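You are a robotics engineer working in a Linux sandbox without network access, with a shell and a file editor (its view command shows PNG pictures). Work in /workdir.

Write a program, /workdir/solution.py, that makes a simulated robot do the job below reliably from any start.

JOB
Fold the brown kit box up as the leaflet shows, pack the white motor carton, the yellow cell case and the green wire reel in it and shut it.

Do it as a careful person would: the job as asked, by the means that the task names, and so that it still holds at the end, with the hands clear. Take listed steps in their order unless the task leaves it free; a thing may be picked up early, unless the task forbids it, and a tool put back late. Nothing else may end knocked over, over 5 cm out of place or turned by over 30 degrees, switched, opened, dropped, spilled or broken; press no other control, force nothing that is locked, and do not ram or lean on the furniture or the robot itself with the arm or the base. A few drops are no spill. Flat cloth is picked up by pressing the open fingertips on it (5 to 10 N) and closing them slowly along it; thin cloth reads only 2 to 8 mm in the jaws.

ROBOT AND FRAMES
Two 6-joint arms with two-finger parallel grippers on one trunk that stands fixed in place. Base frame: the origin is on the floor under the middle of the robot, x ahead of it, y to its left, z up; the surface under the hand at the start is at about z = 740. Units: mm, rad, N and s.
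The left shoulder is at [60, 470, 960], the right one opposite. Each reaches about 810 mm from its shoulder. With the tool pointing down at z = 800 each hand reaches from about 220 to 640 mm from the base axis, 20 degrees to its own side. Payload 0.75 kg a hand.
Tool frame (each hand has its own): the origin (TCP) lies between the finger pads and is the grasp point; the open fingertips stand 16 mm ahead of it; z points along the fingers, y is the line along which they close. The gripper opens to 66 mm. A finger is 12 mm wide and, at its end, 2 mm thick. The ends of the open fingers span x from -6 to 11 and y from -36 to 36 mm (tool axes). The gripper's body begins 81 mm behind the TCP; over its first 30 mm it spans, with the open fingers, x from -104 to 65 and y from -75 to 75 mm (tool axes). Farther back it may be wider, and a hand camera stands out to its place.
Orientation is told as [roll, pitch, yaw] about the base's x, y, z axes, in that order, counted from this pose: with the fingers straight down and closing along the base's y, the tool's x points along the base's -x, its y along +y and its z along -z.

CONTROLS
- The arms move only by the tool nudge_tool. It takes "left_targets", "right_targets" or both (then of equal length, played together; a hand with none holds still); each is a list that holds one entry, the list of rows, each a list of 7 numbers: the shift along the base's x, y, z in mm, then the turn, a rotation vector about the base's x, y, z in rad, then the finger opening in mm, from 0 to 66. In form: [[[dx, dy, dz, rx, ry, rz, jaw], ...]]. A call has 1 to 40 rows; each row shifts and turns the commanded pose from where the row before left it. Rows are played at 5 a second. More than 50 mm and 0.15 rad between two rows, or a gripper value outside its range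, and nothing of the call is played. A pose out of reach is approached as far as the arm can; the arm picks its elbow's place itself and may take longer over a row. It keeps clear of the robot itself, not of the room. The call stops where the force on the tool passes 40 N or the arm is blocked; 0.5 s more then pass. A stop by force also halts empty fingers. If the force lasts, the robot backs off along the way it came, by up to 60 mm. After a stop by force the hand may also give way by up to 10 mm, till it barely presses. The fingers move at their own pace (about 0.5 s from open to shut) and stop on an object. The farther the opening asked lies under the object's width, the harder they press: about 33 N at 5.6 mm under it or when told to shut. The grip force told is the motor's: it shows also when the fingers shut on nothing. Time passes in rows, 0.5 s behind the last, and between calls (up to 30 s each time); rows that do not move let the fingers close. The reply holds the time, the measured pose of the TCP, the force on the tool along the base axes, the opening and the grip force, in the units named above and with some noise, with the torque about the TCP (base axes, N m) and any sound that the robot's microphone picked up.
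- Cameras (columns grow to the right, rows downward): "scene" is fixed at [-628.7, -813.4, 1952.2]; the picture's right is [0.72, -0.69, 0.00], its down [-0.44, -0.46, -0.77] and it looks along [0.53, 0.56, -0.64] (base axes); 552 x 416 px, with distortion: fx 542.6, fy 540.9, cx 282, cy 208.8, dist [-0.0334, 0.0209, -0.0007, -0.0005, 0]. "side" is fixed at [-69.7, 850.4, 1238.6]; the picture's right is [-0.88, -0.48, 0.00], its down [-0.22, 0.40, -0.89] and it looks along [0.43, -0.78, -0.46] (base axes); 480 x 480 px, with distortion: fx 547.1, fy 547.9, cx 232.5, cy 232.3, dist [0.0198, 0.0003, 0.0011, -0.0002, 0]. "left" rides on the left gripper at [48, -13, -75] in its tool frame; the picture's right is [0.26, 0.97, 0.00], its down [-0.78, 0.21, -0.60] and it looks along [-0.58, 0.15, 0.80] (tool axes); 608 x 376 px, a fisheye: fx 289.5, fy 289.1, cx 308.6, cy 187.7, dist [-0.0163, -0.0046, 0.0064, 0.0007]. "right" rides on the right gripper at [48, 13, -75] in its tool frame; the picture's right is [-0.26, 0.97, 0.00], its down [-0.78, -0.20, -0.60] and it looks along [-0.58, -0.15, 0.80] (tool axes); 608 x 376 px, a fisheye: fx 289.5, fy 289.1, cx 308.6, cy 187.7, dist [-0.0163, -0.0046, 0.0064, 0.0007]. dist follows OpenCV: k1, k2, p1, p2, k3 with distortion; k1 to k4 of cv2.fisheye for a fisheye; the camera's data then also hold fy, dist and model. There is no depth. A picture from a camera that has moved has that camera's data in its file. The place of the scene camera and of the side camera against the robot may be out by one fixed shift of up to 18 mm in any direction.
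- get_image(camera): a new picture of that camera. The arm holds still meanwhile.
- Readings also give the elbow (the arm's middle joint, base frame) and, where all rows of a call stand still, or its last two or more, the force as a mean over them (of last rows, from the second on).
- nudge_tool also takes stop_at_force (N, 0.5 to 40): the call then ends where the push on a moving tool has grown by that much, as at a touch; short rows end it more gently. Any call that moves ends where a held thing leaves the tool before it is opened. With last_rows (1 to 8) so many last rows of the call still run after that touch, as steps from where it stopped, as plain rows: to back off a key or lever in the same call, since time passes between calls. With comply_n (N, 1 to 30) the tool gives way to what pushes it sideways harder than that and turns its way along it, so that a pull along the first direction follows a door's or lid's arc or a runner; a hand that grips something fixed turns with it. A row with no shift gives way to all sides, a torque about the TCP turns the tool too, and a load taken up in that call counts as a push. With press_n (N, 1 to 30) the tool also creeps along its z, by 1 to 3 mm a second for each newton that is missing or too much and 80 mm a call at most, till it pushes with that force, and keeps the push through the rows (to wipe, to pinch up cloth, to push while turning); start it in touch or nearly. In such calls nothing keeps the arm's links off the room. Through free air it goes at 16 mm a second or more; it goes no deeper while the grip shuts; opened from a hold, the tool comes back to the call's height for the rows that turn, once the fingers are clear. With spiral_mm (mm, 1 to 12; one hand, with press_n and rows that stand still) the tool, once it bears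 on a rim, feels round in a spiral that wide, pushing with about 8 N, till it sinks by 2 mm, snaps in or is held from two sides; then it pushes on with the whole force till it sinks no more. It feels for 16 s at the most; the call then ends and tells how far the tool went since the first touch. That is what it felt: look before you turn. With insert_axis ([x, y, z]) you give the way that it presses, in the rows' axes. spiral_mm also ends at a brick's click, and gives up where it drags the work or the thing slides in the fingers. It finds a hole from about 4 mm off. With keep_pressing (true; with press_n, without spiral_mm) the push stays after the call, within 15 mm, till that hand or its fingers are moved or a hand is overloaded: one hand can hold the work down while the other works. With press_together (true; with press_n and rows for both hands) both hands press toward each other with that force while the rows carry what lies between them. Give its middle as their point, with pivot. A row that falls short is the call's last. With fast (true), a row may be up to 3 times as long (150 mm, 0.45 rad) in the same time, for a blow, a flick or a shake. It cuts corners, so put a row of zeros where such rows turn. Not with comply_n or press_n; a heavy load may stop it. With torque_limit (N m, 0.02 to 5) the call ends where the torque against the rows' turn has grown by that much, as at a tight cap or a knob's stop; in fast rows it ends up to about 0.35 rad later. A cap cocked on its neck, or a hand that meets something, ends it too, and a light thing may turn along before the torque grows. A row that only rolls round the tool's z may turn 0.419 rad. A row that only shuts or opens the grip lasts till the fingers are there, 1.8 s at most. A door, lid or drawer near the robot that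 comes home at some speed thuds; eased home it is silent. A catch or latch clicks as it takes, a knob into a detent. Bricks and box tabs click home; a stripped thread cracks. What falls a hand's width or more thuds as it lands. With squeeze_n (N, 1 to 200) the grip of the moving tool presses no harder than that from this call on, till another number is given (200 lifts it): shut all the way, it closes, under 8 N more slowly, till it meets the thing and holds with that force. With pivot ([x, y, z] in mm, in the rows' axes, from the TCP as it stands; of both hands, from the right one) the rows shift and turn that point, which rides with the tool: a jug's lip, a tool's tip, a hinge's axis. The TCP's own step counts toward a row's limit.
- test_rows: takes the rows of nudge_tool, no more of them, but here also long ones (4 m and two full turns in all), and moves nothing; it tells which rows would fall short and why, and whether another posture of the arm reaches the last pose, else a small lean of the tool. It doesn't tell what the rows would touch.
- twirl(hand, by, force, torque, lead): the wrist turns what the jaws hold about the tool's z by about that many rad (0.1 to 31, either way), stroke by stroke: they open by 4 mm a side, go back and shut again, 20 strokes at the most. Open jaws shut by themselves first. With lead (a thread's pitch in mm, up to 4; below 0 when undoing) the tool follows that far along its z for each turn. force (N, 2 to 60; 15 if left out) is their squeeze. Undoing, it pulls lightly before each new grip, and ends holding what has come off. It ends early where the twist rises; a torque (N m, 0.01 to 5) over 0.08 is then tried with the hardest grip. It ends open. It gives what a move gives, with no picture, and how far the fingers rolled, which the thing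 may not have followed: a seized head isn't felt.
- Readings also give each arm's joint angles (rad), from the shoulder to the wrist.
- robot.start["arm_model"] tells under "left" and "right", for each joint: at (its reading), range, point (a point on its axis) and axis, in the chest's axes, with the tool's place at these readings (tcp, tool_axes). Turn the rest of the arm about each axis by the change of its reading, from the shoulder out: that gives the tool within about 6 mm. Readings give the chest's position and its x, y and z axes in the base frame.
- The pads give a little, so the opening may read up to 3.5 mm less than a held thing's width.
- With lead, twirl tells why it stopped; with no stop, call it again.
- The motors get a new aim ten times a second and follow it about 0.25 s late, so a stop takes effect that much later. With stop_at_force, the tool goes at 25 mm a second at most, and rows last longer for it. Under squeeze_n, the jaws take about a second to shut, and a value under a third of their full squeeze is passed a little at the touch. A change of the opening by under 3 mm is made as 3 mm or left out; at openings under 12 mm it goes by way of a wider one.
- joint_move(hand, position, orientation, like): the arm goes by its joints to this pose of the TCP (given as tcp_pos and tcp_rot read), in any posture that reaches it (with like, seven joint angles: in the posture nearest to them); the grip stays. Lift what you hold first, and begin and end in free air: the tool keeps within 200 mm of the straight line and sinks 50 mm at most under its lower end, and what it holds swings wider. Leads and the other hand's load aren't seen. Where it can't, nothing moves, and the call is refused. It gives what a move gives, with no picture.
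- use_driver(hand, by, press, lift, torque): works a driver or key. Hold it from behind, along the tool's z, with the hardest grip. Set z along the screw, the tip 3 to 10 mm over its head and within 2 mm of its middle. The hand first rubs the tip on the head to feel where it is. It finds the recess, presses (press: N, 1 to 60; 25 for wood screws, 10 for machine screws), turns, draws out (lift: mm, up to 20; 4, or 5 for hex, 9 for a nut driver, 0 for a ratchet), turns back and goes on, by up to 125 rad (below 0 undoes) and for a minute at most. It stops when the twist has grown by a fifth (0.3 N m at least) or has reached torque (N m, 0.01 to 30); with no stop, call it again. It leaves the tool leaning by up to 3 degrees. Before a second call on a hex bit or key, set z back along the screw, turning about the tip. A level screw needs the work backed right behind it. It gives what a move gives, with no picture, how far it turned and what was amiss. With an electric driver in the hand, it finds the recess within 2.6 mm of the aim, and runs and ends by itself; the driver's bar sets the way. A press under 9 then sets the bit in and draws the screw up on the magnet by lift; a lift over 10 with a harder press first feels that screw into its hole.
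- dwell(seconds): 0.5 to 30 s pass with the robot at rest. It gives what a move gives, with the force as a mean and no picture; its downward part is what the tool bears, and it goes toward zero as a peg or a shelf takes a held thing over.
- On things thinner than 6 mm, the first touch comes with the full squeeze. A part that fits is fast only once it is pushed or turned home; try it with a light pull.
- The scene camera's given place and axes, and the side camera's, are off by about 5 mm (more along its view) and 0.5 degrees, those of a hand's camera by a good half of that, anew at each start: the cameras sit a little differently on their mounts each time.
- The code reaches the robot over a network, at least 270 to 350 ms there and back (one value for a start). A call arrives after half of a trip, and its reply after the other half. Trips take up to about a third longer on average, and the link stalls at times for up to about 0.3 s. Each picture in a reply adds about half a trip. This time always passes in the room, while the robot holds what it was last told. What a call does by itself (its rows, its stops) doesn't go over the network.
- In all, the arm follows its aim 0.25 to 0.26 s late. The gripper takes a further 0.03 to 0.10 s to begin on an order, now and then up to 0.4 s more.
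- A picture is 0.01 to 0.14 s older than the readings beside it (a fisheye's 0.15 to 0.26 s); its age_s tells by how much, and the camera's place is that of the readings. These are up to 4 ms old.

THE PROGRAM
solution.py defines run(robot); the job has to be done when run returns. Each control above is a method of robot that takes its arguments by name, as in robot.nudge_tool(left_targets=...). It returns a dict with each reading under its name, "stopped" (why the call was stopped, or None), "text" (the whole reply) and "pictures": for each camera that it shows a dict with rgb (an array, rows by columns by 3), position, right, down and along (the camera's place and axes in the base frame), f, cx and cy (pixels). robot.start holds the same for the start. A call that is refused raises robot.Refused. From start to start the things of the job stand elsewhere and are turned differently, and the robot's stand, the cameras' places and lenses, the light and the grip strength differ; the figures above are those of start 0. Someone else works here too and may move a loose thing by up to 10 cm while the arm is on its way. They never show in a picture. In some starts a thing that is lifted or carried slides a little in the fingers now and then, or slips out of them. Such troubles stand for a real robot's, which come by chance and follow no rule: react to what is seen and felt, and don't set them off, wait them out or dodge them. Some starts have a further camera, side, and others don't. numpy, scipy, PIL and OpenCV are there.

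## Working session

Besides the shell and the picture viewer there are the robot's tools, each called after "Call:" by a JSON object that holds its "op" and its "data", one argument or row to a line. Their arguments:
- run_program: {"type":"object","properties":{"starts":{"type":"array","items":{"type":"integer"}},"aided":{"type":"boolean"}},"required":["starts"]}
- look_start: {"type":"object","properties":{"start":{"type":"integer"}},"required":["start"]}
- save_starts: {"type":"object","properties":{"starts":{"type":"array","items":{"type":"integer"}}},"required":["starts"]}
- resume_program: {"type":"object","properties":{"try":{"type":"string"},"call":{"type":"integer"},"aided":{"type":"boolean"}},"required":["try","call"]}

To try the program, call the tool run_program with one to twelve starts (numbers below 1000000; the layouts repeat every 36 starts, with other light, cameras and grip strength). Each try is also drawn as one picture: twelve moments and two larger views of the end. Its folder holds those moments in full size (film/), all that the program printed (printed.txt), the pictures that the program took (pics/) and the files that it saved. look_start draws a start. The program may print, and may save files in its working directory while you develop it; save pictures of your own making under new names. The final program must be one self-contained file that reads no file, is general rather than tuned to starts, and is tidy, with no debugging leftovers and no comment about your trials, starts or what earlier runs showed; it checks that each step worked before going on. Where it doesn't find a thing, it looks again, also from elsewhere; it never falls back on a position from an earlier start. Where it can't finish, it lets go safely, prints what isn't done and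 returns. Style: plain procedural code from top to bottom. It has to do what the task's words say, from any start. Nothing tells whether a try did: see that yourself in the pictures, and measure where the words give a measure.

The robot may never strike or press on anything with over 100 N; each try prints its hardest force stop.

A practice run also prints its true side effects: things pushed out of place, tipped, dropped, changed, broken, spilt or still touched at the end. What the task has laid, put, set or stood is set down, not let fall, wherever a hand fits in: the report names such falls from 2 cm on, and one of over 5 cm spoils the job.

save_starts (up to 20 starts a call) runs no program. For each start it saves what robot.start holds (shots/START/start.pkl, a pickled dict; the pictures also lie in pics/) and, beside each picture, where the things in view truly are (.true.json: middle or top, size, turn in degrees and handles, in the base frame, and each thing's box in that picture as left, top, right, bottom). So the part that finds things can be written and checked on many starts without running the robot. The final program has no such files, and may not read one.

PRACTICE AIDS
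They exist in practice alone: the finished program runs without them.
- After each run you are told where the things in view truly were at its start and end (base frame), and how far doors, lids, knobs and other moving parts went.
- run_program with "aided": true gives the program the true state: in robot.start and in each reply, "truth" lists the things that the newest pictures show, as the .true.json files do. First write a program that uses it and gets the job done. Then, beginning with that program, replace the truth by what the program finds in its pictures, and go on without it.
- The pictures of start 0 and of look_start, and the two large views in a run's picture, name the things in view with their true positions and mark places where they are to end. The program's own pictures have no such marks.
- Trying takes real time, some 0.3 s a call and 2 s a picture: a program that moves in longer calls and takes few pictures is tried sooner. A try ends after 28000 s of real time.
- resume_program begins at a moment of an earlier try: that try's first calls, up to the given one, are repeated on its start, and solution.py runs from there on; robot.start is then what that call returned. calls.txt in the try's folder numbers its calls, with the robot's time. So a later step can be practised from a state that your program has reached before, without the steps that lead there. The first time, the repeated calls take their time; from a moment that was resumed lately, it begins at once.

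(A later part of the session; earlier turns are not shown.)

```bash
cd /workdir; cat src/p3_see.py src/p4_find.py
```

```text
# ---------------------------------------------------------------- the box as a model of hinged panels

def cut_blank():
    """For each panel: parent, hinge point, hinge axis, outline, and its edges (o free, h hinge, c cut, - unused)."""
    panels = {
        'base': (None, None, None, [(86.5, -91.5), (86.5, 91.5), (-86.5, 91.5), (-86.5, -91.5)], '----'),
        'front': ('base', (0, -91.5), (-1, 0), [(87.5, -91.5), (-87.5, -91.5), (-87.5, -140.5), (87.5, -140.5)],
                  'hc-c'),
        'top': ('front', (0, -140.5), (-1, 0), [(83, -140.5), (-83, -140.5), (-83, -147.4), (83, -147.4)], '----'),
        'inner': ('top', (0, -147.4), (-1, 0),
                  [(83, -147.4), (-83, -147.4), (-80, -193), (-64, -193), (-63, -196), (-31, -196), (-30, -193),
                   (30, -193), (31, -196), (63, -196), (64, -193), (80, -193)], '-oo-o-o-o-oo'),
        'back': ('base', (0, 91.5), (1, 0), [(-87.5, 91.5), (87.5, 91.5), (87.5, 140.6), (-87.5, 140.6)], 'hc-c'),
        'lid': ('back', (0, 140.6), (1, 0), [(-82, 140.2), (82, 140.2), (82, 313.5), (-82, 313.5)], 'h---'),
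        'flap': ('lid', (0, 313.5), (1, 0), [(-76, 313.5), (76, 313.5), (66, 353.7), (-66, 353.7)], 'hooo')}
    for s, end in ((1, '+'), (-1, '-')):
        for name, parent, point, axis, outline, edges in (
                ('side', 'base', (86.5, 0), (0, -1), [(86.5, 88), (86.5, -88), (135.5, -88), (135.5, 88)], 'h-o-'),
                ('front ear', 'side' + end, (0, -88), (-1, 0),
                 [(133.5, -87.3), (89.5, -87.3), (89.5, -147.5), (122.5, -147.5), (133.5, -127)], 'hcooo'),
                ('back ear', 'side' + end, (0, 88), (1, 0),
                 [(89.5, 88), (134, 88), (134, 126), (122.5, 144.5), (89.5, 144.5)], 'hoooc'),
                ('wing', 'lid', (82, 0), (0, -1),
                 [(82, 304), (82, 147), (95, 151), (110.5, 167.5), (122.5, 190), (122.5, 293)], 'h-oooo')):
            outline = [(s * x, y) for x, y in outline]
            if s < 0:
                outline, edges = outline[1::-1] + outline[:1:-1], edges[0] + edges[:0:-1]
            panels[name + end] = (parent, (s * point[0], point[1]), (axis[0], s * axis[1]), outline, edges)
    return panels


def edge_marks():
    """Points along the blank's edges: their panel, flat place, outward normal and kind of edge."""
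    lines = [('top', (80, -147), (-80, -147), 'h'), ('front', (80, -140), (-80, -140), 'h'),
             ('base', (30, -84.6), (64, -84.6), 'c'), ('base', (-64, -84.6), (-30, -84.6), 'c')]
    for name, (_, _, _, outline, edges) in PANELS.items():
        lines += [(name, a, b, kind) for a, b, kind in zip(outline, outline[1:] + outline[:1], edges) if kind != '-']
    marks = []
    for name, a, b, kind in lines:
        along = np.subtract(b, a)
        count = max(1, int(np.linalg.norm(along) / 8))
        marks += [(list(PANELS).index(name), np.r_[a + along * (i + 0.5) / count, 0],
                   unit([along[1], -along[0], 0]), kind) for i in range(count)]
    return [np.array(column) for column in zip(*marks)]


def panel_map():
    """The flat blank at 1 mm a cell, about cell (400, 400): each cell holds its panel's number, or 255."""
    cells = np.full((800, 800), 255, np.uint8)
    for number, panel in enumerate(PANELS.values()):
        cv2.fillPoly(cells, [np.int32(np.round(panel[3])) + 400], number)
    return cells


PANELS = cut_blank()
MARK_PANEL, MARK_AT, MARK_OUT, MARK_KIND = edge_marks()
PANEL_MAP = panel_map()


def placed(box):
    """For each panel the rotation and the shift that take its flat middle plane to the base frame."""
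    tilted = turn('x', box.get('roll', 0)) @ turn('y', box.get('pitch', 0))
    frames = {'base': (tilted @ turn('z', box['yaw']), np.array([box['x'], box['y'], TABLE + 1.5 + box.get('z', 0)]))}
    for name, (parent, point, axis, _, _) in list(PANELS.items())[1:]:
        axes, origin = frames[parent]
        fold, point = rotation(np.r_[axis, 0] * np.radians(box.get(name, 0))), np.r_[point, 0]
        frames[name] = axes @ fold, origin + axes @ (point - fold @ point)
    return [np.array(column) for column in zip(*frames.values())]


def world(point):
    return turn('z', BOX['yaw']) @ np.asarray(point, float) + [BOX['x'], BOX['y'], TABLE]


def turned(axes):
    return turn('z', BOX['yaw']) @ axes


def local(point, box=BOX):
    return (point - np.array([box['x'], box['y'], TABLE])) @ turn('z', box['yaw'])


# ---------------------------------------------------------------- pictures

def nominal_mount(hand):
    """The camera's place and axes in the tool frame; in the mirrored world its axes are mirrored too."""
    real = SIDE[hand] * LINK['mirror']
    flip = np.diag([1, LINK['mirror'], 1])
    return flip @ [48.2, -12.85 * real, -75.1], flip @ turn('z', 90 - 14.85 * real) @ turn('x', -36.62)


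def camera_pose(hand, q, calibration):
    """Where the camera truly is: the calibration holds six joint offsets and the mount's shift and turn."""
    tcp, tool = forward(hand, q + calibration[:6])
    place, axes = nominal_mount(hand)
    return tcp + tool @ (place + calibration[6:9]), tool @ rotation(calibration[9:]) @ axes


def project(view, points):
    ray = (points - view['eye']) @ view['axes']
    radius = np.hypot(ray[..., 0], ray[..., 1]) + 1e-9
    angle = np.minimum(np.arctan2(radius, ray[..., 2]), 1.5)
    scale = angle * np.polyval(np.r_[view['dist'][::-1], 1], angle ** 2) / radius
    return ray[..., :2] * scale[..., None] * view['focal'] + view['centre']


def sample(image, pixels):
    """The image at these pixels; zero outside it."""
    grid = np.float32(pixels).reshape(len(pixels), -1, 2)
    return cv2.remap(image, grid, None, cv2.INTER_LINEAR).reshape(pixels.shape[:-1] + image.shape[2:])


def table_points(xs, ys, z=TABLE):
    return np.stack(np.meshgrid(xs, ys, [z], indexing='ij'), -1)[:, :, 0]


def make_view(hand, picture):
    """A picture with its camera's pose, its colours against the table's, and its edge filters."""
    flip = np.diag([1, LINK['mirror'], 1])
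    place, axes = nominal_mount(hand)
    tool = flip @ np.array([picture['right'], picture['down'], picture['along']]).T @ axes.T
    q = inverse(hand, flip @ picture['position'] - tool @ place, tool, ARM[hand]['q'])
    view = {'hand': hand, 'q': q, 'dist': np.array(picture['dist']), 'focal': (picture['f'], picture['fy']),
            'centre': (picture['cx'], picture['cy'])}
    view['eye'], view['axes'] = camera_pose(hand, q, ARM[hand]['calibration'])

    logs = np.log(np.float32(picture['rgb']) + 4)
    red, green, blue = cv2.split(cv2.GaussianBlur(logs, (0, 0), 0.9))
    colours = np.dstack([(red + green + blue) / 3, red - blue, red + blue - 2 * green])
    if 'table' not in ARM[hand]:
        seen = sample(colours, project(view, table_points(np.arange(300, 560, 8), np.arange(-460, 500, 8))))
        ARM[hand]['table'] = np.median(seen[seen[..., 0] > np.percentile(seen[..., 0], 98) - 0.7], 0)
    view['light'], view['warmth'], view['hue'] = cv2.split(np.float32(colours - ARM[hand]['table']))

    brightest = ARM[hand]['brightest'] = np.maximum(ARM[hand]['brightest'], view['light'] + view['warmth'])
    view['clear'] = cv2.erode(np.float32(brightest > -0.9), np.ones((9, 9)), borderValue=0)
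    brown = np.float32((np.abs(view['warmth']) < 0.22) & (view['light'] > -1.1))
    view['brown'] = cv2.erode(cv2.morphologyEx(brown, cv2.MORPH_CLOSE, np.ones((7, 7))), np.ones((9, 9))) * view['clear']

    def derivative(image, blur, dx, dy):
        return cv2.Sobel(cv2.GaussianBlur(image, (0, 0), blur), -1, dx, dy, ksize=3) / (8 if dx + dy == 1 else 4)

    light = logs.mean(2)
    view['slopes'] = np.dstack([derivative(image, blur, *order) for image, blur in ((light, 0.8), (view['hue'], 1.3))
                                for order in ((1, 0), (0, 1))])
    view['bends'] = np.dstack([derivative(light, 1.2, *order) for order in ((2, 0), (1, 1), (0, 2))])
    return view


# ---------------------------------------------------------------- finding the box in pictures

def visible_marks(view, box):
    """The edge marks that no panel hides: their numbers, their places on their panels, and whether they lie flat."""
    axes, origins = placed(box)
    own = axes[MARK_PANEL]
    points = np.einsum('nij,nj->ni', own, MARK_AT) + origins[MARK_PANEL]
    to_eye = np.einsum('nji,nj->ni', own, view['eye'] - points)
    flat = (np.einsum('nj,j->n', own[:, :, 2], axes[0, :, 2]) > 0.995) & (points[:, 2] < origins[0, 2] + 25)
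    fold = np.array([box.get(name, 0) for name in PANELS])[MARK_PANEL]
    face = np.sign(to_eye[:, 2])
    outline = (MARK_KIND == 'o') | (MARK_KIND == 'c') & ~flat
    spots = MARK_AT.copy()
    spots[:, 2] = face * np.where(outline & ((to_eye * MARK_OUT).sum(1) > 0), -1.0, 1.5)
    inside = (MARK_KIND == 'h') & (face > 0)
    spots -= MARK_OUT * (inside * 1.5 * np.tan(np.radians(np.clip(fold, 0, 110)) / 2))[:, None]
    spots += MARK_OUT * ((MARK_KIND == 'c') & flat & (MARK_PANEL > 0))[:, None]
    points = np.einsum('nij,nj->ni', own, spots) + origins[MARK_PANEL]
    eyes = np.einsum('pji,pj->pi', axes, view['eye'] - origins)[:, None]
    ends = np.einsum('pji,pnj->pni', axes, points - origins[:, None])
    share = eyes[..., 2:] / (eyes[..., 2:] - ends[..., 2:] + 1e-9)
    cells = np.clip(eyes + share * (ends - eyes) + 400.5, 0, 799).astype(int)
    numbers = np.arange(len(PANELS))[:, None]
    hidden = (PANEL_MAP[cells[..., 1], cells[..., 0]] == numbers) & (numbers != MARK_PANEL)
    hidden &= (share[..., 0] > 0) & (share[..., 0] < 1)
    keep = np.flatnonzero(~hidden.any(0))
    return keep, spots[keep], flat[keep], np.abs(fold[keep]) > 12


def mark_pixels(view, frames, keep, spots):
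    axes, origins = frames
    return project(view, np.einsum('nij,nj->ni', axes[MARK_PANEL[keep]], spots) + origins[MARK_PANEL[keep]])


def edge_search(view, box, reach):
    """How much the picture looks like each mark's edge, at steps of up to reach pixels across that edge."""
    keep, spots, flat, folded = visible_marks(view, box)
    frames, out, kind = placed(box), MARK_OUT[keep], MARK_KIND[keep][:, None]
    pixels = mark_pixels(view, frames, keep, spots)
    along = mark_pixels(view, frames, keep, spots + np.cross([0, 0, 1], out)) - pixels
    across = unit(along[:, ::-1] * [1, -1])
    across *= np.where(((mark_pixels(view, frames, keep, spots + out) - pixels) * across).sum(1) < 0, -1, 1)[:, None]
    steps = np.arange(-reach, reach + 0.1, 0.5 if reach < 10 else 1.0)
    line = pixels[:, None] + steps[:, None] * across[:, None]
    patch = line[:, :, None] + np.linspace(-4, 4, 5)[:, None] * along[:, None, None]
    slopes, bends = sample(view['slopes'], patch).mean(2), sample(view['bends'], patch).mean(2)
    nx, ny = across[:, :1], across[:, 1:]
    step = (slopes[..., 0] * nx + slopes[..., 1] * ny) / 0.04
    hue = -(slopes[..., 2] * nx + slopes[..., 3] * ny) / 0.011
    groove = (bends[..., 0] * nx * nx + 2 * bends[..., 1] * nx * ny + bends[..., 2] * ny * ny) / 0.01
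    lying = np.where(kind == 'o', 0.5 * np.minimum(np.abs(step), 1.6) + 0.7 * np.clip(hue, -1, 1)
                     + 0.2 * np.clip(step, -1, 1), np.clip(groove / np.where(kind == 'h', 1, 2.5), -1, 1.3))
    raised = np.minimum(np.abs(step), 1.1) + 0.3 * np.clip(hue, 0, 1)
    plain = flat[:, None] | (kind == 'h') & ~folded[:, None]
    valid = np.where(plain, sample(view['brown'], line), sample(view['clear'], line)) > 0.9
    use = (valid.mean(1) > 0.5) & (np.linalg.norm(along, axis=1) > 0.25)
    return {'keep': keep[use], 'spots': spots[use], 'pixels': pixels[use], 'across': across[use], 'steps': steps,
            'match': (np.where(plain, lying, raised) * valid)[use]}


def fit_box(views, box, spread, reaches=(12, 6, 3)):
    """Draws the model's edges onto the pictures'. spread tells which of the box's numbers may change, and how far.

    Returns the box, the information matrix of those numbers, and how many marks found their edge of how many in view.
    """
    names, prior = list(spread), np.array(list(spread.values()), float) ** -2
    first = np.array([box.get(name, 0.0) for name in names])
    values = first.copy()

    def with_values(numbers):
        return {**box, **dict(zip(names, numbers))}

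    for reach in reaches:
        searches = [edge_search(view, with_values(values), reach) for view in views]
        match, steps = np.concatenate([s['match'] for s in searches]), searches[0]['steps']

        def shifts(numbers):
            frames = placed(with_values(numbers))
            return np.concatenate([((mark_pixels(view, frames, s['keep'], s['spots']) - s['pixels']) * s['across']).sum(1)
                                   for view, s in zip(views, searches)])

        slope = np.array([shifts(values + 0.1 * e) / 0.1 for e in np.eye(len(names))]).T
        liking = np.exp(4 * np.minimum(match, 1.1) + 1.5 * match) * (match > 0.15)
        move = np.zeros(len(names))
        for width in np.repeat([0.55 * reach, 0.4 * reach, 0.3 * reach], 3):
            miss = steps - (slope @ move)[:, None]
            weights = liking * np.exp(-0.5 * (miss / width) ** 2)
            total = weights.sum(1) + 1e-9
            sure = total / (total + 12 * width / (steps[1] - steps[0]))
            mean = (weights * miss).sum(1) / total
            variance = (weights * miss ** 2).sum(1) / total - mean ** 2
            trust = sure / (0.15 * variance + 0.25 + (0.25 * width) ** 2)
            information = slope.T @ (trust[:, None] * slope)
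            move += np.linalg.solve(information + np.diag(prior),
                                    slope.T @ (trust * mean) - prior * (values + move - first))
        values = values + move
    return with_values(values), information, sure.sum(), len(sure)


def blank_guesses(views):
    """Likely places of the flat blank, which is a shade darker and less yellow than the table; the best first."""
    xs, ys = np.arange(-160, 1000, 5), np.arange(-700, 760, 5)
    grid = table_points(xs, ys)
    card, weight = 0, 0.05
    for view in views:
        pixels = project(view, grid)
        known = sample(view['brown'], pixels)
        shade = sample(cv2.GaussianBlur(view['hue'] / 0.08 - view['light'] / 0.2, (0, 0), 1), pixels) * known
        shade -= cv2.GaussianBlur(shade, (0, 0), 7) / (cv2.GaussianBlur(known, (0, 0), 7) + 1e-3)
        share = known * (400 / np.linalg.norm(grid - view['eye'], axis=-1)) ** 4
        card, weight = card + share * np.clip(shade, -0.3, 0.3), weight + share
    blank = np.float32(PANEL_MAP < 255)
    for x, y, _ in MARK_AT[MARK_KIND != 'o']:
        cv2.circle(blank, (int(x) + 400, int(y) + 400), 5, 1.7, -1)
    blank = cv2.GaussianBlur(blank, (0, 0), 6) - cv2.GaussianBlur(blank, (0, 0), 35)
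    around = table_points(np.arange(-400, 401, 5), np.arange(-400, 401, 5), 0)
    peaks = []
    for yaw in range(0, 360, 3):
        shape = sample(blank, (around @ turn('z', yaw))[..., :2] + 400)
        _, score, _, (column, row) = cv2.minMaxLoc(cv2.matchTemplate(np.float32(card / weight), shape, cv2.TM_CCORR))
        peaks.append((score, xs[row] + 400.0, ys[column] + 400.0, float(yaw)))
    guesses = []
    for _, x, y, yaw in sorted(peaks, reverse=True):
        if all(abs(wrapped(yaw - other['yaw'])) > 12 for other in guesses):
            guesses.append({'x': x, 'y': y, 'yaw': yaw})
    return guesses[:5]


def blank_in_view(view, box):
    """The flat blank's full pose as one camera sees it, which takes in that camera's own error."""
    spread = {'x': 30, 'y': 30, 'z': 12, 'roll': 3, 'pitch': 3, 'yaw': 5}
    starts = [{**box, 'x': box['x'] + dx, 'y': box['y'] + dy} for dx, dy in ((0, 0), (14, 0), (-14, 0), (0, 14), (0, -14))]
    return max((fit_box([view], start, spread, (22, 12, 6, 3)) for start in starts), key=lambda fit: fit[2])


# ---------------------------------------------------------------- finding the items in pictures

ITEMS = {'wire reel': (54, 54, 28), 'motor carton': (78, 36, 30), 'cell case': (74, 42, 22)}


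def likeness(view, name):
    """For each pixel: above zero where it has one of the item's colours, below zero where it is table or card."""
    light, warmth, hue = view['light'], view['warmth'], view['hue']
    yellow = (warmth > 0.25) & (hue < -0.25)
    green = (hue < -0.3) & (warmth < -0.3)
    blue = (warmth < -0.8) & ~green
    pale = (warmth < -0.2) & (light > -0.9) & ~green & ~blue
    brown = (warmth >= -0.2) & ~yellow & (light > -1.5)
    worth = {'wire reel': (-1, 1.5, -2, 1), 'motor carton': (-1, -1, 1.5, 1), 'cell case': (1.3, -1, -1, 0)}[name]
    return np.float32(np.dot(np.dstack([yellow, green, blue, pale]), worth) - brown) * view['clear']


def item_score(view, like, name, pose, floor):
    """How well an item at (x, y, yaw) would fill what has its colours, with table or card all round; 2 is perfect."""
    length, width, height = ITEMS[name]
    rim = np.array([heading(a) for a in range(0, 360, 20)]) if name == 'wire reel' else np.array(
        [(1, 1), (-1, 1), (-1, -1), (1, -1)])
    sums = []
    for margin in (0, 6):
        outline = rim * [length / 2 + margin, width / 2 + margin] @ turn('z', -pose[2])[:2, :2] + pose[:2]
        corners = np.concatenate([np.c_[outline, np.full(len(rim), floor + z)] for z in (0, height)])
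        hull = cv2.convexHull(np.int32(project(view, corners) * 16))
        mask = cv2.fillConvexPoly(np.zeros(like.shape, np.uint8), hull, 1, shift=4)
        sums.append(np.array([cv2.mean(like, mask)[0] * cv2.countNonZero(mask), cv2.contourArea(hull) / 256 + 1]))
    body, ring = sums[0], sums[1] - sums[0]
    return body[0] / body[1] - ring[0] / ring[1]


def find_item(view, name, near=(450, 0), within=620, floor=TABLE):
    """The item's best (x, y, yaw) within so far of a place, and its score."""
    like = likeness(view, name)
    grid = table_points(near[0] + np.arange(-within, within, 4), near[1] + np.arange(-within, within, 4), floor + 20)
    plan = sample(like, project(view, grid))
    blobs = cv2.GaussianBlur(plan, (0, 0), 4) - cv2.GaussianBlur(plan, (0, 0), 11) + 0.5 * cv2.blur(plan, (7, 7))
    blobs *= (np.abs(grid[..., 0] - 480) < 290) & (np.linalg.norm(grid - view['eye'], axis=-1) < 750)
    peaks = np.argwhere((blobs == cv2.dilate(blobs, np.ones((15, 15)))) & (blobs > 0.3))
    best = np.r_[near, 0], 0

    def score(pose):
        return item_score(view, like, name, pose, floor)

    for row, column in sorted(peaks.tolist(), key=lambda cell: -blobs[cell[0], cell[1]])[:5]:
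        pose = max((np.r_[grid[row, column, :2], yaw] for yaw in range(0, 180, 20)), key=score)
        for size in (10, 10, 6, 6, 4, 4, 2, 2, 1, 1, 0.5):
            for axis in turn('z', -pose[2]) * [size, size, 2 * size]:
                pose = max((pose, pose + axis, pose - axis), key=score)
        best = max(best, (pose, score(pose)), key=lambda found: found[1])
    return best
```

```bash
cd /workdir; cat src/p5_look.py src/p7_pack.py src/p8_run.py
```

```text
# ---------------------------------------------------------------- looking

def both_pictures(spots, toward, tilt, distance):
    travel({hand: watching(hand, spots[hand], toward * SIDE[hand], tilt, distance) for hand in SIDE})
    return [take_picture(hand) for hand in SIDE]


def survey():
    """Finds the flat blank on the table, roughly, looking again from elsewhere if need be."""
    views = []
    for x, y, tilt in ((370, 170, 0), (430, 120, 10), (360, 260, -6)):
        views += both_pictures({hand: (x, y * SIDE[hand]) for hand in SIDE}, 0, tilt, 390)
        for guess in blank_guesses(views):
            fits = [blank_in_view(view, guess) for view in views[-2:]]
            box, _, found, _ = max(fits, key=lambda fit: fit[2] / (fit[3] + 20))
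            if any(fit[2] > 0.84 * fit[3] + 5 for fit in fits):
                BOX.clear()
                BOX.update(dict.fromkeys(list(PANELS)[1:], 0.0), x=box['x'], y=box['y'], yaw=box['yaw'])
                return views
    raise Trouble('the flat box was not found')


def fingertip_pixels(view, calibration):
    """Where the outer corners of the open fingertips show, if the camera sits on its mount as the calibration says."""
    place, axes = nominal_mount(view['hand'])
    on_mount = {**view, 'eye': place + calibration[6:9], 'axes': rotation(calibration[9:]) @ axes}
    return project(on_mount, np.array([[7.3, 34.1, 16.1], [7.3, -34.1, 16.1]]))


def fingertips_seen(view):
    """The same corners in the part of the picture that has always been dark."""
    dark, usual = np.argwhere(ARM[view['hand']]['brightest'] < -0.9)[:, ::-1], fingertip_pixels(view, np.zeros(12))
    corners = []
    for corner, opposite in (usual, usual[::-1]):
        near = dark[np.linalg.norm(dark - corner, axis=1) < 45]
        out = near @ unit(unit(opposite - corner) - [0, 0.8])
        corners.append(near[out > out.max() - 1].mean(0))
    return np.array(corners)


def apparent_pose(view, calibration, place):
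    """The pose in which a view, placed as it is, shows the blank, if this calibration and place are the true ones."""
    eye, axes = camera_pose(view['hand'], view['q'], calibration)
    error = view['axes'] @ axes.T
    middle = view['eye'] + error @ (np.r_[place[:2], TABLE + 1.5] - eye) - [0, 0, TABLE + 1.5]
    return np.r_[middle, Rotation.from_matrix(error @ turn('z', place[2])).as_euler('XYZ', degrees=True)]


def solve_calibration(views):
    """Fits both arms' joint offsets, their cameras' mounts and the blank's place; tells how well each view agrees."""
    sightings = []
    for view in views:
        box, information, found, count = blank_in_view(view, BOX)
        if found > 0.82 * count + 5:
            spread = np.linalg.inv(information + np.eye(6) * 1e-4) * 2 + np.diag([0.5, 0.5, 0.5, 0.1, 0.1, 0.1]) ** 2
            pose = np.array([box[name] for name in ('x', 'y', 'z', 'roll', 'pitch', 'yaw')])
            sightings.append((view, pose, np.linalg.inv(np.linalg.cholesky(spread))))
    usual = np.tile([0.03] * 3 + [0.05] * 3 + [2.5] * 3 + [0.005] * 3, 2)
    fingers = {view['hand']: (view, fingertips_seen(view)) for view in views[:2]}

    def misfits(numbers):
        arms = dict(zip(SIDE, (numbers[:24] * usual).reshape(2, 12)))
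        errors = [apparent_pose(view, arms[view['hand']], numbers[24:]) - pose for view, pose, _ in sightings]
        tips = [(fingertip_pixels(view, arms[hand]) - seen).ravel() / 0.2 for hand, (view, seen) in fingers.items()]
        return np.concatenate([numbers[:24], *tips] + [weigh @ np.r_[error[:5], wrapped(error[5])]
                                                       for error, (_, _, weigh) in zip(errors, sightings)])

    result = least_squares(misfits, np.r_[np.zeros(24), BOX['x'], BOX['y'], BOX['yaw']], loss='soft_l1', f_scale=2)
    BOX.update(zip(('x', 'y', 'yaw'), result.x[24:]))
    for hand, calibration in zip(SIDE, (result.x[:24] * usual).reshape(2, 12)):
        ARM[hand]['calibration'] = calibration
    for view in views:
        view['eye'], view['axes'] = camera_pose(view['hand'], view['q'], ARM[view['hand']]['calibration'])
    return [(view['hand'], np.sqrt(np.mean(error ** 2)))
            for (view, _, _), error in zip(sightings, result.fun[32:].reshape(-1, 6))]


def calibrate():
    """Looks at the flat blank in many postures to learn where the fingertips truly are. Returns the views."""
    for _ in range(3):
        views = survey()
        if abs(wrapped(BOX['yaw'])) < 90:
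            take_over(-LINK['mirror'])
            views = survey()
        ends = {'left': world([0, -20, 0]), 'right': world([0, 190, 0])}
        for hand, s in SIDE.items():
            travel({OTHER[hand]: watching(OTHER[hand], (420, -400 * s), 0, 10, 330)})
            views.append(take_picture(OTHER[hand]))
            spot = np.clip(ends[hand][0], 370, 470), s * np.clip(s * ends[hand][1], 40, 220)
            for toward, tilt, roll, distance in ((0, -22, 0, 250), (-45, 0, 0, 300), (-90, 32, 0, 270), (-100, 0, 0, 220),
                                                 (-90, 25, -90, 250), (0, 15, 0, 210), (-90, 25, 90, 250),
                                                 (50, -15, 0, 260), (100, 0, 0, 230), (70, 25, 0, 260)):
                pose = watching(hand, spot, toward * s, tilt, distance, roll * s)
                if comfortable(hand, *pose[:2]) and pose[0][0] > 285:
                    travel({hand: pose})
                    views.append(take_picture(hand))
        solve_calibration(views)
        agreeing = [hand for hand, misfit in solve_calibration(views) if misfit < 2.5]
        if min(agreeing.count(hand) for hand in SIDE) >= 6:
            LINK['seen'] = dict(BOX)
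            return views
    raise Trouble('the cameras could not be calibrated on the flat box')


def post(hand):
    """Where a hand waits, out of the other's way and with the box in view."""
    return watching(hand, (410, 10 + 140 * SIDE[hand]), -90 * SIDE[hand], 18, 400)


def poses_between(start, goal, step=6):
    """The box's places along a slide to the goal."""
    shift = {'x': goal['x'] - start['x'], 'y': goal['y'] - start['y'], 'yaw': wrapped(goal['yaw'] - start['yaw'])}
    count = int((np.hypot(shift['x'], shift['y']) + 2 * abs(shift['yaw'])) / step) + 1
    return [{key: start[key] + k * shift[key] for key in shift} for k in np.linspace(0, 1, count + 1)[1:]]


def match_score(views, box):
    return sum((edge_search(view, box, 2)['match'].max(1).clip(0, 1.1) - 0.55).sum() for view in views)


def settle(views, box, changed):
    """The box that fits the views best, from this first guess on, and the share of its edges that they show."""
    box = fit_box(views, box, {'x': 15, 'y': 15, 'yaw': 4}, (16, 8, 4))[0]
    for name in changed:
        box = max(({**box, name: angle} for angle in np.arange(-6.0, 120, 3)), key=lambda guess: match_score(views, guess))
    spread = {'x': 10, 'y': 10, 'yaw': 3, **{name: 2 for name in list(PANELS)[1:] if abs(box[name]) > 5}}
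    box, _, found, count = fit_box(views, box, spread, (6, 3))
    return box, found / (count + 10)


def look(*changed):
    """Sees the box from both sides and updates its place and its creases; the named creases may stand anyhow."""
    travel({hand: post(hand) for hand in SIDE})
    views, seen = [take_picture(hand) for hand in SIDE], LINK['seen']
    fits = [settle(views, {**BOX, **place}, changed) for place in poses_between(seen, BOX, 18)]
    box, share = max(fits, key=lambda fit: fit[1])
    LINK['seen'] = dict(box)
    BOX.update(box)
    return views


# ---------------------------------------------------------------- the items

def spot_item(views, name):
    place, score = max((find_item(view, name) for view in views), key=lambda found: found[1])
    if score > 1.5:
        ITEM[name] = place
    return score > 1.5


def search_item(name):
    """Looks over the table for an item from one place after another."""
    for x, y, toward, tilt in ((380, 380, 0, 0), (520, 380, 0, 18), (420, 400, 50, 10), (420, 200, 0, 5), (560, 250, -30, 25)):
        if spot_item(both_pictures({hand: (x, y * SIDE[hand]) for hand in SIDE}, toward, tilt, 360), name):
            return
    raise Trouble(f'the {name} was not found')


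def grasp_plan(name, hand, place, goal, headings):
    """The hand's axes at an item and at its goal, with the least lean and twist that the arm takes at both."""
    plans = []
    for tilt in (0, 8, 16, 24, 32):
        for toward in range(-180, 180, 15) if name == 'wire reel' else (place[2], place[2] + 180):
            for roll in (0, 180):
                for final in headings:
                    ends = (np.r_[place[:2], TABLE + 9], lean(toward, tilt, roll)), (goal, lean(final, tilt, roll))
                    if all(comfortable(hand, tip + [0, 0, rise], axes) for tip, axes in ends for rise in (0, 80)):
                        twists = [inverse(hand, tip - axes @ TIP, axes)[5] for tip, axes in ends]
                        plans.append((tilt + 5 * np.abs(twists).sum(), len(plans), ends[0][1], ends[1][1]))
    if not plans:
        raise Trouble(f'the {name} is out of reach')
    return min(plans)[2:]


def carry(name, goal, headings):
    """Looks at an item from close by, takes it across its width and sets it down with the fingertips at the goal."""
    width = ITEMS[name][1]
    hand = 'left' if ITEM[name][1] > 0 else 'right'
    for _ in range(5):
        here, (grip, final) = np.r_[ITEM[name][:2], TABLE + 9], grasp_plan(name, hand, ITEM[name], goal, headings)
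        travel({hand: (*eased(hand, here + [0, 0, 70] - 30 * grip[:, 2], grip), 66), OTHER[hand]: post(OTHER[hand])})
        place, score = find_item(take_picture(hand), name, here[:2], 140)
        if score < 1.3:
            search_item(name)
            continue
        ITEM[name] = place
        if np.linalg.norm(place[:2] - here[:2]) < 15:
            break
    else:
        raise Trouble(f'the {name} was not seen from close by')
    here, (grip, final) = np.r_[ITEM[name][:2], TABLE + 9], grasp_plan(name, hand, ITEM[name], goal, headings)
    travel({hand: (here + [0, 0, 50], grip, 66)}, TABLE + 59)
    follow({hand: [(here + [0, 0, z], grip, 66) for z in (35, 20, 8, 0, 0)] + [(here, grip, 0)] * 6}, squeeze_n=25)

    def check_hold():
        if not width - 8 < gap(hand) < width + 4:
            ARM[hand]['load'] = None
            raise Trouble(f'the {name} is not in the fingers')

    check_hold()
    ARM[hand]['load'] = here, grip
    follow({hand: [(here + [0, 0, z], grip, 0) for z in (3, 8, 14, 14)]})
    check_hold()
    travel({hand: (goal + [0, 0, 62], final, 0)}, TABLE + 74)
    check_hold()
    follow({hand: [(goal + [0, 0, z], final, 0) for z in (45, 25, 10, 3, 0)] + [(goal, final, 0, (0, 0, -3))] * 2})
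    ARM[hand]['load'] = None
    follow({hand: [(goal + [0, 0, z], final, min(66, width + 9)) for z in (0, 0, 0, 12, 35, 60, 90)]}, squeeze_n=200)
    ITEM[name] = np.r_[goal[:2], np.degrees(np.arctan2(final[1, 1], final[0, 1])) + 90]


def in_the_way(place):
    """Whether an item here would meet the blank on its way to the work place, or a hand that folds it there."""
    def near(box, margin, front_margin):
        x, y, _ = local(np.r_[place[:2], TABLE], box)
        return np.hypot(max(abs(x) - 136, 0), max(y - 354, -196 - front_margin - y, 0)) < 43 + margin

    return near(WORK, 30, 25) or any(near(box, 8, 0) for box in poses_between(BOX, WORK, 20) + [BOX])


def free_spot(name, views):
    """The nearest place out of the way where the pictures show bare table."""
    def bare(spot):
        disc = table_points(spot[0] + np.arange(-56, 57, 8), spot[1] + np.arange(-56, 57, 8))
        disc = disc[np.linalg.norm(disc[..., :2] - spot, axis=-1) < 60]
        own = np.linalg.norm(disc[:, :2] - ITEM[name][:2], axis=1) < 70
        return (own | (np.max([sample(view['brown'], project(view, disc)) for view in views], 0) > 0.5)).all()

    side = np.sign(ITEM[name][1])
    spots = [np.array([x, side * y], float) for x in range(300, 601, 15) for y in range(340, 561, 15)]
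    for spot in sorted(spots, key=lambda spot: np.linalg.norm(spot - ITEM[name][:2])):
        apart = min(np.linalg.norm(spot - ITEM[other][:2]) for other in ITEMS if other != name)
        if apart > 105 and not any(in_the_way(spot + [0, dy]) for dy in (-12, 12)) and bare(spot):
            return spot
    raise Trouble(f'there is no free place for the {name}')


def clear_the_way(views):
    for name in ITEMS:
        if not spot_item(views, name):
            search_item(name)
    for name in ITEMS:
        work(f'moving the {name} aside', lambda: not in_the_way(ITEM[name]),
             lambda attempt: carry(name, np.r_[free_spot(name, views), TABLE + 9], (-30, 0, 30)))


def unpacked():
    """The items that do not lie flat on the box's bottom, clear of its walls."""
    travel({'left': watching('left', world([0, 0, 0]), 0, -6, 330)})
    view, loose = take_picture('left'), []
    for name, (length, width, _) in ITEMS.items():
        place, score = find_item(view, name, world([0, 0, 0])[:2], 110, TABLE + 3)
        if score > 1.3:
            ITEM[name] = place
        c, s = np.abs(heading(place[2] - BOX['yaw']))
        size = np.array([width, width] if name == 'wire reel' else [length * c + width * s, length * s + width * c])
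        if score <= 1.3 or (np.abs(local(np.r_[place[:2], TABLE])[:2]) + size / 2 > 76).any():
            loose.append(name)
    return loose


def pack():
    boxes = sorted(list(ITEMS)[1:], key=lambda name: -ITEM[name][1])
    slots = dict(zip(['wire reel'] + boxes, ((0, 42, 12), (32, -24, 12), (-31, -24, 12))))
    loose = list(ITEMS)
    for _ in range(8):
        try:
            carry(loose[0], world(slots[loose[0]]), (BOX['yaw'] - 90,))
        except Trouble as why:
            print(f'packing the {loose[0]}: {why}')
            let_go()
        look()
        loose = unpacked()
        if not loose:
            return travel({'left': post('left')})
    raise Trouble('not in the box: ' + ', '.join(loose))


# ---------------------------------------------------------------- shutting

def lower_lid():
    """Each hand forks a wing: one fingertip behind the lid carries it over while the other pad folds the wing in."""
    forks = np.array([[0.88, -0.12, 0.46, -20, 0, 38], [0.75, 0.05, 0.65, -28, 0, 32.5],
                      [0.5, 0.25, 0.83, -37, 0, 22.3], [0.5, 0.25, 0.83, -34, 23.4, 13.5]])

    def fork(hand, back, lid, along, x, stage=3, squeeze=0, clear=0, behind=0):
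        """The rear fingertip behind the lid; stage tells how far the fork has turned round the lid's edge."""
        s = SIDE[hand]
        wrist, across = np.array([np.interp(stage, range(4), c) for c in forks.T]).reshape(2, 3) * [s, 1, 1]
        z = -unit(wrist)
        y = -s * unit(across - z * (across @ z))
        return pose(on_lid(back, lid, along, 4 + clear) + [s * x, behind, 0] - across / 2,
                    np.column_stack([np.cross(y, z), y, z]), 43, (-s * squeeze, 0, 0))

    def both(keys):
        follow({hand: [fork(hand, *key) for key in keys] for hand in SIDE}, squeeze_n=200)

    def along(back, lid):
        return 100 - 27 * heading(back + lid - 120)[1]

    back, lid = BOX['back'] - 4, BOX['lid'] - 4
    for hand in SIDE:
        travel({hand: fork(hand, back, lid, 135, 120, 0, 0, 0, 12)}, 900)
    both(between([(back, lid, 135, 120, 0, 0, 0, 12), (back, lid, 135, 70, 0, 0, 0, 12), (46, 18, 130, 70, 0.4, 0, 0, 12),
                  (58, 23, 125, 70, 1, 0, 0, 10), (72, 28, 112, 70, 2, 0, 0, 3), (76, 30, 105, 72, 3, 0, 0, 0),
                  (77, 31, 105, 61, 3, 2, 0, 0), (78, 32, 105, 50, 3, 4, 0, 0)], 4))
    both([(b, l, along(b, l), 50, 3, 4) for b, l in between([(78, 32), (83, 40), (87, 50), (90, 62), (91, 72)], 4)])
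    BOX.update({'back': 90, 'lid': 71, 'wing+': 88, 'wing-': 88})
    both([(91, 72, along(91, 72), x, 3, 0, clear)
          for x, clear in ((52, 0), (57, 0), (63, 0), (68, 1), (70, 4), (75, 12), (85, 30), (95, 55))])


def tuck_flap():
    """With one fingertip on the lid, the other pad steers the flap in behind the front wall; then it presses shut."""
    def at(lid, outside=0, clear=0, force=0):
        _, y, z = on_lid(90, lid, 173)
        z += 4.8 + clear - (64.5 - outside) / np.tan(np.radians(lid))
        return pose([42, y + 31.5 - outside, z], lean(180, 42), 66, (0, 0, -force))

    lid = min(BOX['lid'], 73)
    travel({'left': at(lid, 22, 35)}, 900)
    follow({'left': [at(lid, *key) for key in between([(22, 35), (20, 3), (5, 3), (-3, 2)], 3)]
            + [at(angle, -3, 0, 2) for angle in (73, 73, 74, 75, 76, 77, 78, 79, 80, 80)]
            + [at(angle, outside, 0, 3) for angle, outside in ((82, 0), (84, 3), (86, 4), (88, 4), (90, 4))]
            + [at(90, 4, 0, force) for force in (5, 7, 7, 7)]})
    BOX['lid'] = 89
    lift('left', 70)


# ---------------------------------------------------------------- the job

def let_go():
    """Puts back what a hand carries, opens the fingers a little and lifts both hands clear."""
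    for hand in SIDE:
        load, ARM[hand]['load'] = ARM[hand]['load'], None
        try:
            if load:
                travel({hand: (*load, 0)}, TABLE + 74)
            if aim(hand)[0][2] < TABLE + 220:
                lift(hand, 70, min(66, gap(hand) + 12))
        except Trouble as why:
            print(f'letting go with the {real(hand)} hand: {why}')


def work(what, done, step, changed=(), tries=3):
    """Does a step, with a fresh look after each go, until the pictures show that it has worked."""
    for attempt in range(tries):
        if done():
            return
        try:
            step(attempt)
        except Trouble as why:
            print(f'{what}: {why}')
            let_go()
        look(*changed)
    if not done():
        raise Trouble(f'{what} did not work')


def bring_to(place):
    work('sliding the box into place', lambda: lies_at(place, 14, 4),
         lambda _: slide_tray(place) if BOX['front'] > 80 else drag_blank(), tries=7)


def fold(place, what, done, step, changed, tries=4):
    """Like work, with the box brought to the place before each go."""
    work(what, done, lambda attempt: bring_to(place) or step(attempt), changed, tries)


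def fold_flap(place, name, angle, least):
    fold(place, f'folding the {name} panel', lambda: BOX[name] > least,
         lambda _: bend_flap(name, overbend(angle + 3 * (BOX[name] > 0.8 * least))),
         [name] + [ear for ear in PANELS if PANELS[ear][0] == name], 7)


def fold_tray():
    for name in ('side+', 'side-'):
        fold_flap(WORK, name, 89, 84)
    for name in ('front ear+', 'front ear-', 'back ear+', 'back ear-'):
        fold(WORK, f'folding the {name} panel', lambda: BOX[name] > 78, lambda attempt: fold_ear(name, 155 + 4 * attempt), [name])
    fold(WORK, 'rolling the front wall', lambda: BOX['front'] > 80 and BOX['top'] + BOX['inner'] > 165, roll_front, ['front'], 6)


def crease_lid():
    for name in ('wing+', 'wing-'):
        fold_flap(LID_WORK, name, 53, 44)
    fold_flap(LID_WORK, 'flap', 91, 84)
    fold(WORK, 'raising the lid', lambda: BOX['back'] > 28, raise_lid, ['back', 'lid'])
    bring_to(TRAY)


def shut():
    work('lowering the lid', lambda: BOX['back'] > 80 and BOX['lid'] > 60, lambda attempt: lower_lid(), ['lid'])
    work('tucking the flap in', lambda: BOX['lid'] > 86, lambda attempt: tuck_flap(), ['lid'])


def run(robot):
    LINK.update(robot=robot, reply=robot.start, heard='')
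    take_over(1)
    try:
        clear_the_way(calibrate())
        fold_tray()
        crease_lid()
        pack()
        shut()
        print('The box is folded, packed and shut.')
    except Trouble as why:
        let_go()
        print(f'Not done: {why}.')
```

```bash
cd /workdir; cat dev/harness.py; cat dev/l.sh; cat dev/off.py; cat dev/resid.py | head -60; ls dev | tr '\n' ' '
```

```text
"""dev wrapper round the final program: logging, truth, resume. MODE: 'truth' replaces what look() finds."""
import sys,pickle,glob,copy,time,traceback; sys.path.insert(0,'/workdir/dev')
import numpy as np, cv2, off, boxm
F=off.load(); H=dict(n=0,rec=[],true=None,items={},pics=0); T0=time.time()
NAMES={'wire reel':'green wire reel','motor carton':'white motor carton','cell case':'yellow cell case'}
OLD={n:n.replace('front ear','fear').replace('back ear','bear') for n in list(F.PANELS)[1:]}
def log(*a):
    with open('log.txt','a') as f: print(*a,file=f)
def f1(v,n=1): return '['+' '.join(f'{a:.{n}f}' for a in v)+']'
def state(): return copy.deepcopy(dict(ARM={h:{k:v for k,v in a.items() if k!='brightest'} for h,a in F.ARM.items()},BOX=F.BOX,ITEM=F.ITEM,mirror=F.LINK['mirror'],true=H['true'],items=H['items'],off=H.get('off'),seen=F.LINK.get('seen')))
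def true_box():
    b=H['true']; m=F.LINK['mirror']
    if not b: return None
    sw=lambda n:n if m>0 or n[-1] not in'+-' else n[:-1]+('-' if n[-1]=='+' else '+')
    return dict(x=b['x'],y=b['y']*m,yaw=np.degrees(b['yaw']) if m>0 else 180-np.degrees(b['yaw']),**{n:np.degrees(b.get(OLD[sw(n)],0)) for n in OLD})
def true_item(n):
    t=H['items'].get(n); m=F.LINK['mirror']; return t and np.array([t['centre'][0],t['centre'][1]*m,t['yaw']*m,t['centre'][2],t['tilt']])
def fresh(n): return OLD[n if F.LINK['mirror']>0 or n[-1] not in'+-' else n[:-1]+('-' if n[-1]=='+' else '+')] in H['fresh']
def take_truth(r):
    if 'truth' in r:
        T={t['name']:t for t in r['truth']}; H['true']=boxm.box_from_truth(T,H['true']); H['T']=T; H.setdefault('fresh',set()).update(k for k,v in boxm.TN.items() if 'brown kit box '+v in T)
        H['items'].update({n:T[m] for n,m in NAMES.items() if m in T})
def where():
    f=[x for x in traceback.extract_stack() if x.filename.endswith('final.py') and x.name not in('follow','travel','lift','work','take_picture','both_pictures','<lambda>','<listcomp>','both')]
    return (f[-1].name+':'+str(f[-1].lineno)) if f else '-'
class Proxy:
    def __init__(s,robot): s.r=robot; s.start=robot.start; s.Refused=robot.Refused
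    def nudge_tool(s,**kw):
        k=H.get('split'); keys=[a for a in kw if a.endswith('_targets')]; n=len(kw[keys[0]][0])
        if not k or any(x.name in('travel','pin','lift') for x in traceback.extract_stack()[-4:]): return s.one(**kw)
        text=''
        for i in range(0,n,k):
            r=s.one(**{**kw,**{a:[kw[a][0][i:i+k]] for a in keys}}); text+=r['text']; s.get_image(H.get('cam','scene')); t=true_box(); log('      row',min(i+k,n),f1([t['x'],t['y'],t['yaw']%360]),angles(t))
            if r['stopped']: break
        return {**r,'text':text}
    def one(s,**kw):
        try: r=s.r.nudge_tool(**kw)
        except s.Refused as e: H['n']+=1; log(H['n'],where(),'REFUSED',str(e)[:200]); raise
        H['n']+=1; F.LINK['reply']=r; out=[]; tb=true_box() if 0 else F.BOX; B=F.turn('z',tb.get('yaw',0))
        for h in F.SIDE:
            if F.real(h)+'_targets' in kw:
                p,R=F.tip_pose(h,F.joints(h)); a,Ra=F.aim(h); f=np.array(r[F.real(h)+'_force'])*[1,F.LINK['mirror'],1]
                out.append(f"{h[0]} {f1(F.local(p) if F.BOX else p)} d{f1((p-a)@B)} r{f1(np.degrees(F.rotvec(R@Ra.T))@B)} F{f1(f@B,0)} g{F.gap(h)}")
        extra=[l for l in r['text'].split('\n') if l and not l.startswith(('t:','left_','right_','chest','left joints','right joints','stop'))]
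        free=any(x.name=='travel' for x in traceback.extract_stack()[-5:])
        log(H['n'],('go ' if free else '')+where(),' | '.join(out),(r['stopped'] or '')[:90],extra or '')
        H['rec'].append(dict(kind='move',n=H['n'],free=free,at=where(),r={k:v for k,v in r.items() if k not in('pictures','truth')},hands=[h for h in F.SIDE if F.real(h)+'_targets' in kw],st=state())); return r
    def dwell(s,**kw): H['n']+=1; return s.r.dwell(**kw)
    def get_image(s,camera):
        r=s.r.get_image(camera=camera); H['n']+=1; take_truth(r); p=dict(r['pictures'][camera]); p['rgb']=cv2.imencode('.png',p['rgb'])[1]
        H['rec'].append(dict(kind='pic',n=H['n'],cam=camera,at=where(),pic=p,st=state(),box=true_box(),items={n:true_item(n) for n in NAMES})); return r
def angles(b,t=None): return ' '.join(f"{OLD[n]}={b[n]:.0f}"+(f"/{t[n]:.0f}"+'?'*(not fresh(n)) if t else '') for n in OLD if abs(b[n])>3 or t and abs(t[n])>3)
def checkpoint():
    H['rec'].append(dict(kind='mark',n=H['n'],st=state(),bright={h:F.ARM[h]['brightest'] for h in F.SIDE} if not any(x['kind']=='mark' for x in H['rec']) else None,r={k:v for k,v in F.LINK['reply'].items() if k not in('pictures','truth')}))
def install(mode):
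    look0,cal0,solve0,find0=F.look,F.calibrate,F.solve_calibration,F.find_item
    def look(*c):
        before=dict(F.BOX); seen=dict(F.LINK['seen']); H['fresh']=set(); v=look0(*c); t=true_box(); b=F.BOX
        H['rec'].append(dict(kind='look',n=H['n'],before=before,after=dict(b),changed=c,true=t,fresh=[n for n in OLD if fresh(n)],seen=seen))
        if t:
            log(H['n'],'LOOK',c,f1([t['x'],t['y'],t['yaw']%360]),'err',f1([b['x']-t['x'],b['y']-t['y'],F.wrapped(b['yaw']-t['yaw'])]),angles(b,t))
            if 'truth' in mode:
                o=H.get('off',np.zeros(2)); e=np.array([b['x']-t['x'],b['y']-t['y']])-o; b.update({n:t[n] for n in OLD if fresh(n)})
                if np.abs(e).max()>5 or abs(F.wrapped(b['yaw']-t['yaw']))>2: log('   LOOK pose replaced'); b.update(x=t['x']+o[0],y=t['y']+o[1],yaw=t['yaw'])
                F.LINK['seen']=dict(b)
        else: log(H['n'],'LOOK',c,f1([b['x'],b['y'],b['yaw']%360]),angles(b))
        checkpoint(); return v
    def solve(views):
        r=solve0(views); t=true_box(); b=F.BOX
        log(H['n'],'CAL',len(views),' '.join(f'{h[0]}{m:.1f}' for h,m in r),'err',t and f1([b['x']-t['x'],b['y']-t['y'],F.wrapped(b['yaw']-t['yaw'])]))
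        if t: H['off']=np.array([b['x']-t['x'],b['y']-t['y']])
        for h in F.SIDE: c=F.ARM[h]['calibration']; log('   ',h,f1(c[:6]*1000),f1(c[6:9]),f1(c[9:]*1000))
        return r
    def find(view,name,*a):
        p,s=find0(view,name,*a); t=true_item(name)
        if a: log(H['n'],'ITEM',name,f1(p),f'{s:.2f}','true',t is not None and f1(t))
        return p,s
    F.look,F.solve_calibration,F.find_item=look,solve,find
def go(robot,mode='',run=None,then=None):
    """run: folder number to resume from (at the robot's current call); then: what to do instead of F.run"""
    install(mode); P=Proxy(robot); take_truth(robot.start)
    try:
        if robot.start['t']>0 and run:
            rec=pickle.load(open(glob.glob(f"/workdir/runs/{run[0]}_start{__import__(chr(111)+chr(115)).getcwd().split(chr(116))[-1]}/rec.pkl")[0],'rb')); marks=[x for x in rec if x['kind']=='mark']; x=[x for x in marks if x['n']==run[1]][-1]; st=x['st']
            F.LINK.update(robot=P,reply=x['r'],heard='',mirror=st['mirror']); F.ARM.update(st['ARM']); F.BOX.update(st['BOX']); F.ITEM.update(st['ITEM']); H.update(n=run[1],true=st['true'],items=st['items'],off=st['off']); F.LINK['seen']=st['seen']
            for h in F.SIDE: F.ARM[h]['brightest']=marks[0]['bright'][h]
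            checkpoint(); then()
        elif then: F.LINK.update(robot=P,reply=robot.start,heard=''); F.take_over(1); then()
        else: F.run(P)
    except F.Trouble as e: log('TROUBLE',e); print('trouble',e)
    except Exception: log(traceback.format_exc()); raise
    finally: log('wall',round(time.time()-T0),'t',F.LINK['reply']['t']); pickle.dump(H['rec'],open('rec.pkl','wb'))
def T(tag,names=('front','top','inner','front ear+','front ear-'),cam='scene'):
    F.LINK['robot'].get_image(cam); t=true_box(); log('   T',tag,f1([t['x'],t['y'],t['yaw']%360]),' '.join(f'{t[n]:.0f}' for n in names))
def ex(code): F.__dict__.update(T=T,H=H,log=log,checkpoint=checkpoint,f1=f1,true_box=true_box); exec(compile(code,'final.py','exec'),F.__dict__)
# log of a run without free moves: sh dev/l.sh RUN|- [regex] [lo hi]
python - "$@" <<'P'
import sys,glob,re
d=sorted(glob.glob('/workdir/runs/*'))[-1] if sys.argv[1]=='-' else glob.glob("/workdir/runs/*"+sys.argv[1].replace("/","_start")+("" if "/" in sys.argv[1] else "_*"))[0]
pat=sys.argv[2] if len(sys.argv)>2 else '.'; lo=int(sys.argv[3]) if len(sys.argv)>3 else 0; hi=int(sys.argv[4]) if len(sys.argv)>4 else 99999; print('==',d[14:])
for l in open(d+'/log.txt'):
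    w=l.split()
    if not w or not re.search(pat,l) or (w[0].isdigit() and (not lo<=int(w[0])<=hi or (w[1]=='go' and 'go' not in pat and 'stopped' not in l and 'REFUSED' not in l))): continue
    print(re.sub(r'\.0\b','',l.rstrip()).replace('the force on the tool passed its limit','force')[:int(__import__("os").environ.get("W",230))])
P
"""offline helpers: loads the parts of the final program as module F"""
import sys,types,glob,pickle,os,time; sys.path.insert(0,'/workdir/dev')
import numpy as np, cv2, cam
np.set_printoptions(precision=2,suppress=True,linewidth=170)
def source(): return ''.join(open(f).read() for f in sorted(glob.glob('/workdir/src/p*.py')))
def load():
    open('/workdir/final.py','w').write(source()); F=types.ModuleType('final'); exec(compile(source(),'/workdir/final.py','exec'),F.__dict__); return F
def overlay(F,view,rgb,box,k=2):
    im=cv2.resize(rgb[:,:,::-1],None,fx=k,fy=k,interpolation=cv2.INTER_CUBIC); s=F.edge_search(view,box,1.5)
    for p,m in zip(s['pixels'],s['match'].max(1)): cv2.circle(im,tuple(np.int32(((p+.5)*k-.5)*8)),10,(0,255,0) if m>.6 else (0,0,255),-1,cv2.LINE_AA,3)
    return im[::-1,::-1].copy()
def sheet(ims,c,path='/workdir/m.png'):
    ims=list(ims)+[0*ims[0]]*(-len(ims)%c); cv2.imwrite(path,np.vstack([np.hstack(ims[i:i+c]) for i in range(0,len(ims),c)]))
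import off,pickle,glob,sys,collections
import numpy as np, cv2
F=off.load()
def views_of(run,upto=45):
    rec=pickle.load(open(glob.glob(f'/workdir/runs/{run}/rec.pkl')[0],'rb')); V=[]; m=None
    for x in rec:
        if x['kind']=='pic' and x['n']<=upto and x['cam']!='scene':
            st=x['st']
            if st['mirror']!=m:
                m=F.LINK['mirror']=st['mirror']; V=[]; br={h:-9 for h in F.SIDE}; tb={}
            for h in F.SIDE: F.ARM[h]=dict(st['ARM'][h],brightest=br[h],**tb.get(h,{}))
            h=F.real(x['cam']); p=dict(x['pic']); p['rgb']=cv2.imdecode(p['rgb'],1); v=F.make_view(h,p); br[h]=F.ARM[h]['brightest']; tb[h]={'table':F.ARM[h]['table']}; v['n']=x['n']; v['items']=x['items']; v['rgb']=p['rgb']; v['true']=x['box']; V.append(v)
    return V
if __name__=='__main__':
    R=collections.defaultdict(list); lines=[]
    for run in sys.argv[1:]:
        V=views_of(run,60 if run.endswith('t5') else 45)
        for v in V[:24]:
            t=v['true']; F.BOX.update({**t,**{n:0 for n in list(F.PANELS)[1:]}})
            box,info,found,count=F.blank_in_view(v,F.BOX)
            if found<.82*count+5: continue
            s=F.edge_search(v,box,3); fr=F.placed(box); k=s['keep']
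            sc=np.abs(((F.mark_pixels(v,fr,k,s['spots']+F.MARK_OUT[k])-s['pixels'])*s['across']).sum(1))
            w=np.exp(5*s['match'])*(s['match']>.3); ok=s['match'].max(1)>.6; d=(w*s['steps']).sum(1)/(w.sum(1)+1e-9)
            eye=F.local(v['eye'])
            for i in np.flatnonzero(ok&(sc>.7)):
                j=k[i]; facing=np.sign((eye-F.MARK_AT[j])@F.MARK_OUT[j]); R[(list(F.PANELS)[F.MARK_PANEL[j]],F.MARK_KIND[j],tuple(np.round(F.MARK_OUT[j][:2],1)+0.),round(float(F.MARK_AT[j]@F.MARK_OUT[j])))].append((d[i]/sc[i],facing))
    for k,v in sorted(R.items()):
        v=np.array(v); print(k[0],k[1],tuple(map(float,k[2])),k[3],len(v),'near %.2f far %.2f'%tuple(np.median(v[v[:,1]==s,0]) if (v[:,1]==s).sum()>5 else np.nan for s in(1,-1)))
__pycache__ ang.sh base.py boxm.py cal2.py cal3.py cal4.py cal5.py cam.py coll.py ctl.py dry.py e.py e1.py e2.py ed.py fing.py flatfit.py harness.py it.py it2.py l.sh l2.sh l3.sh layouts.py lg.py mock.py off.py ov.py p6_old.txt pinsearch.py prim.py prim_055.py prim_old.py resid.py rob.py sf.py sheet.py sight.pkl t.py x1.py 
```

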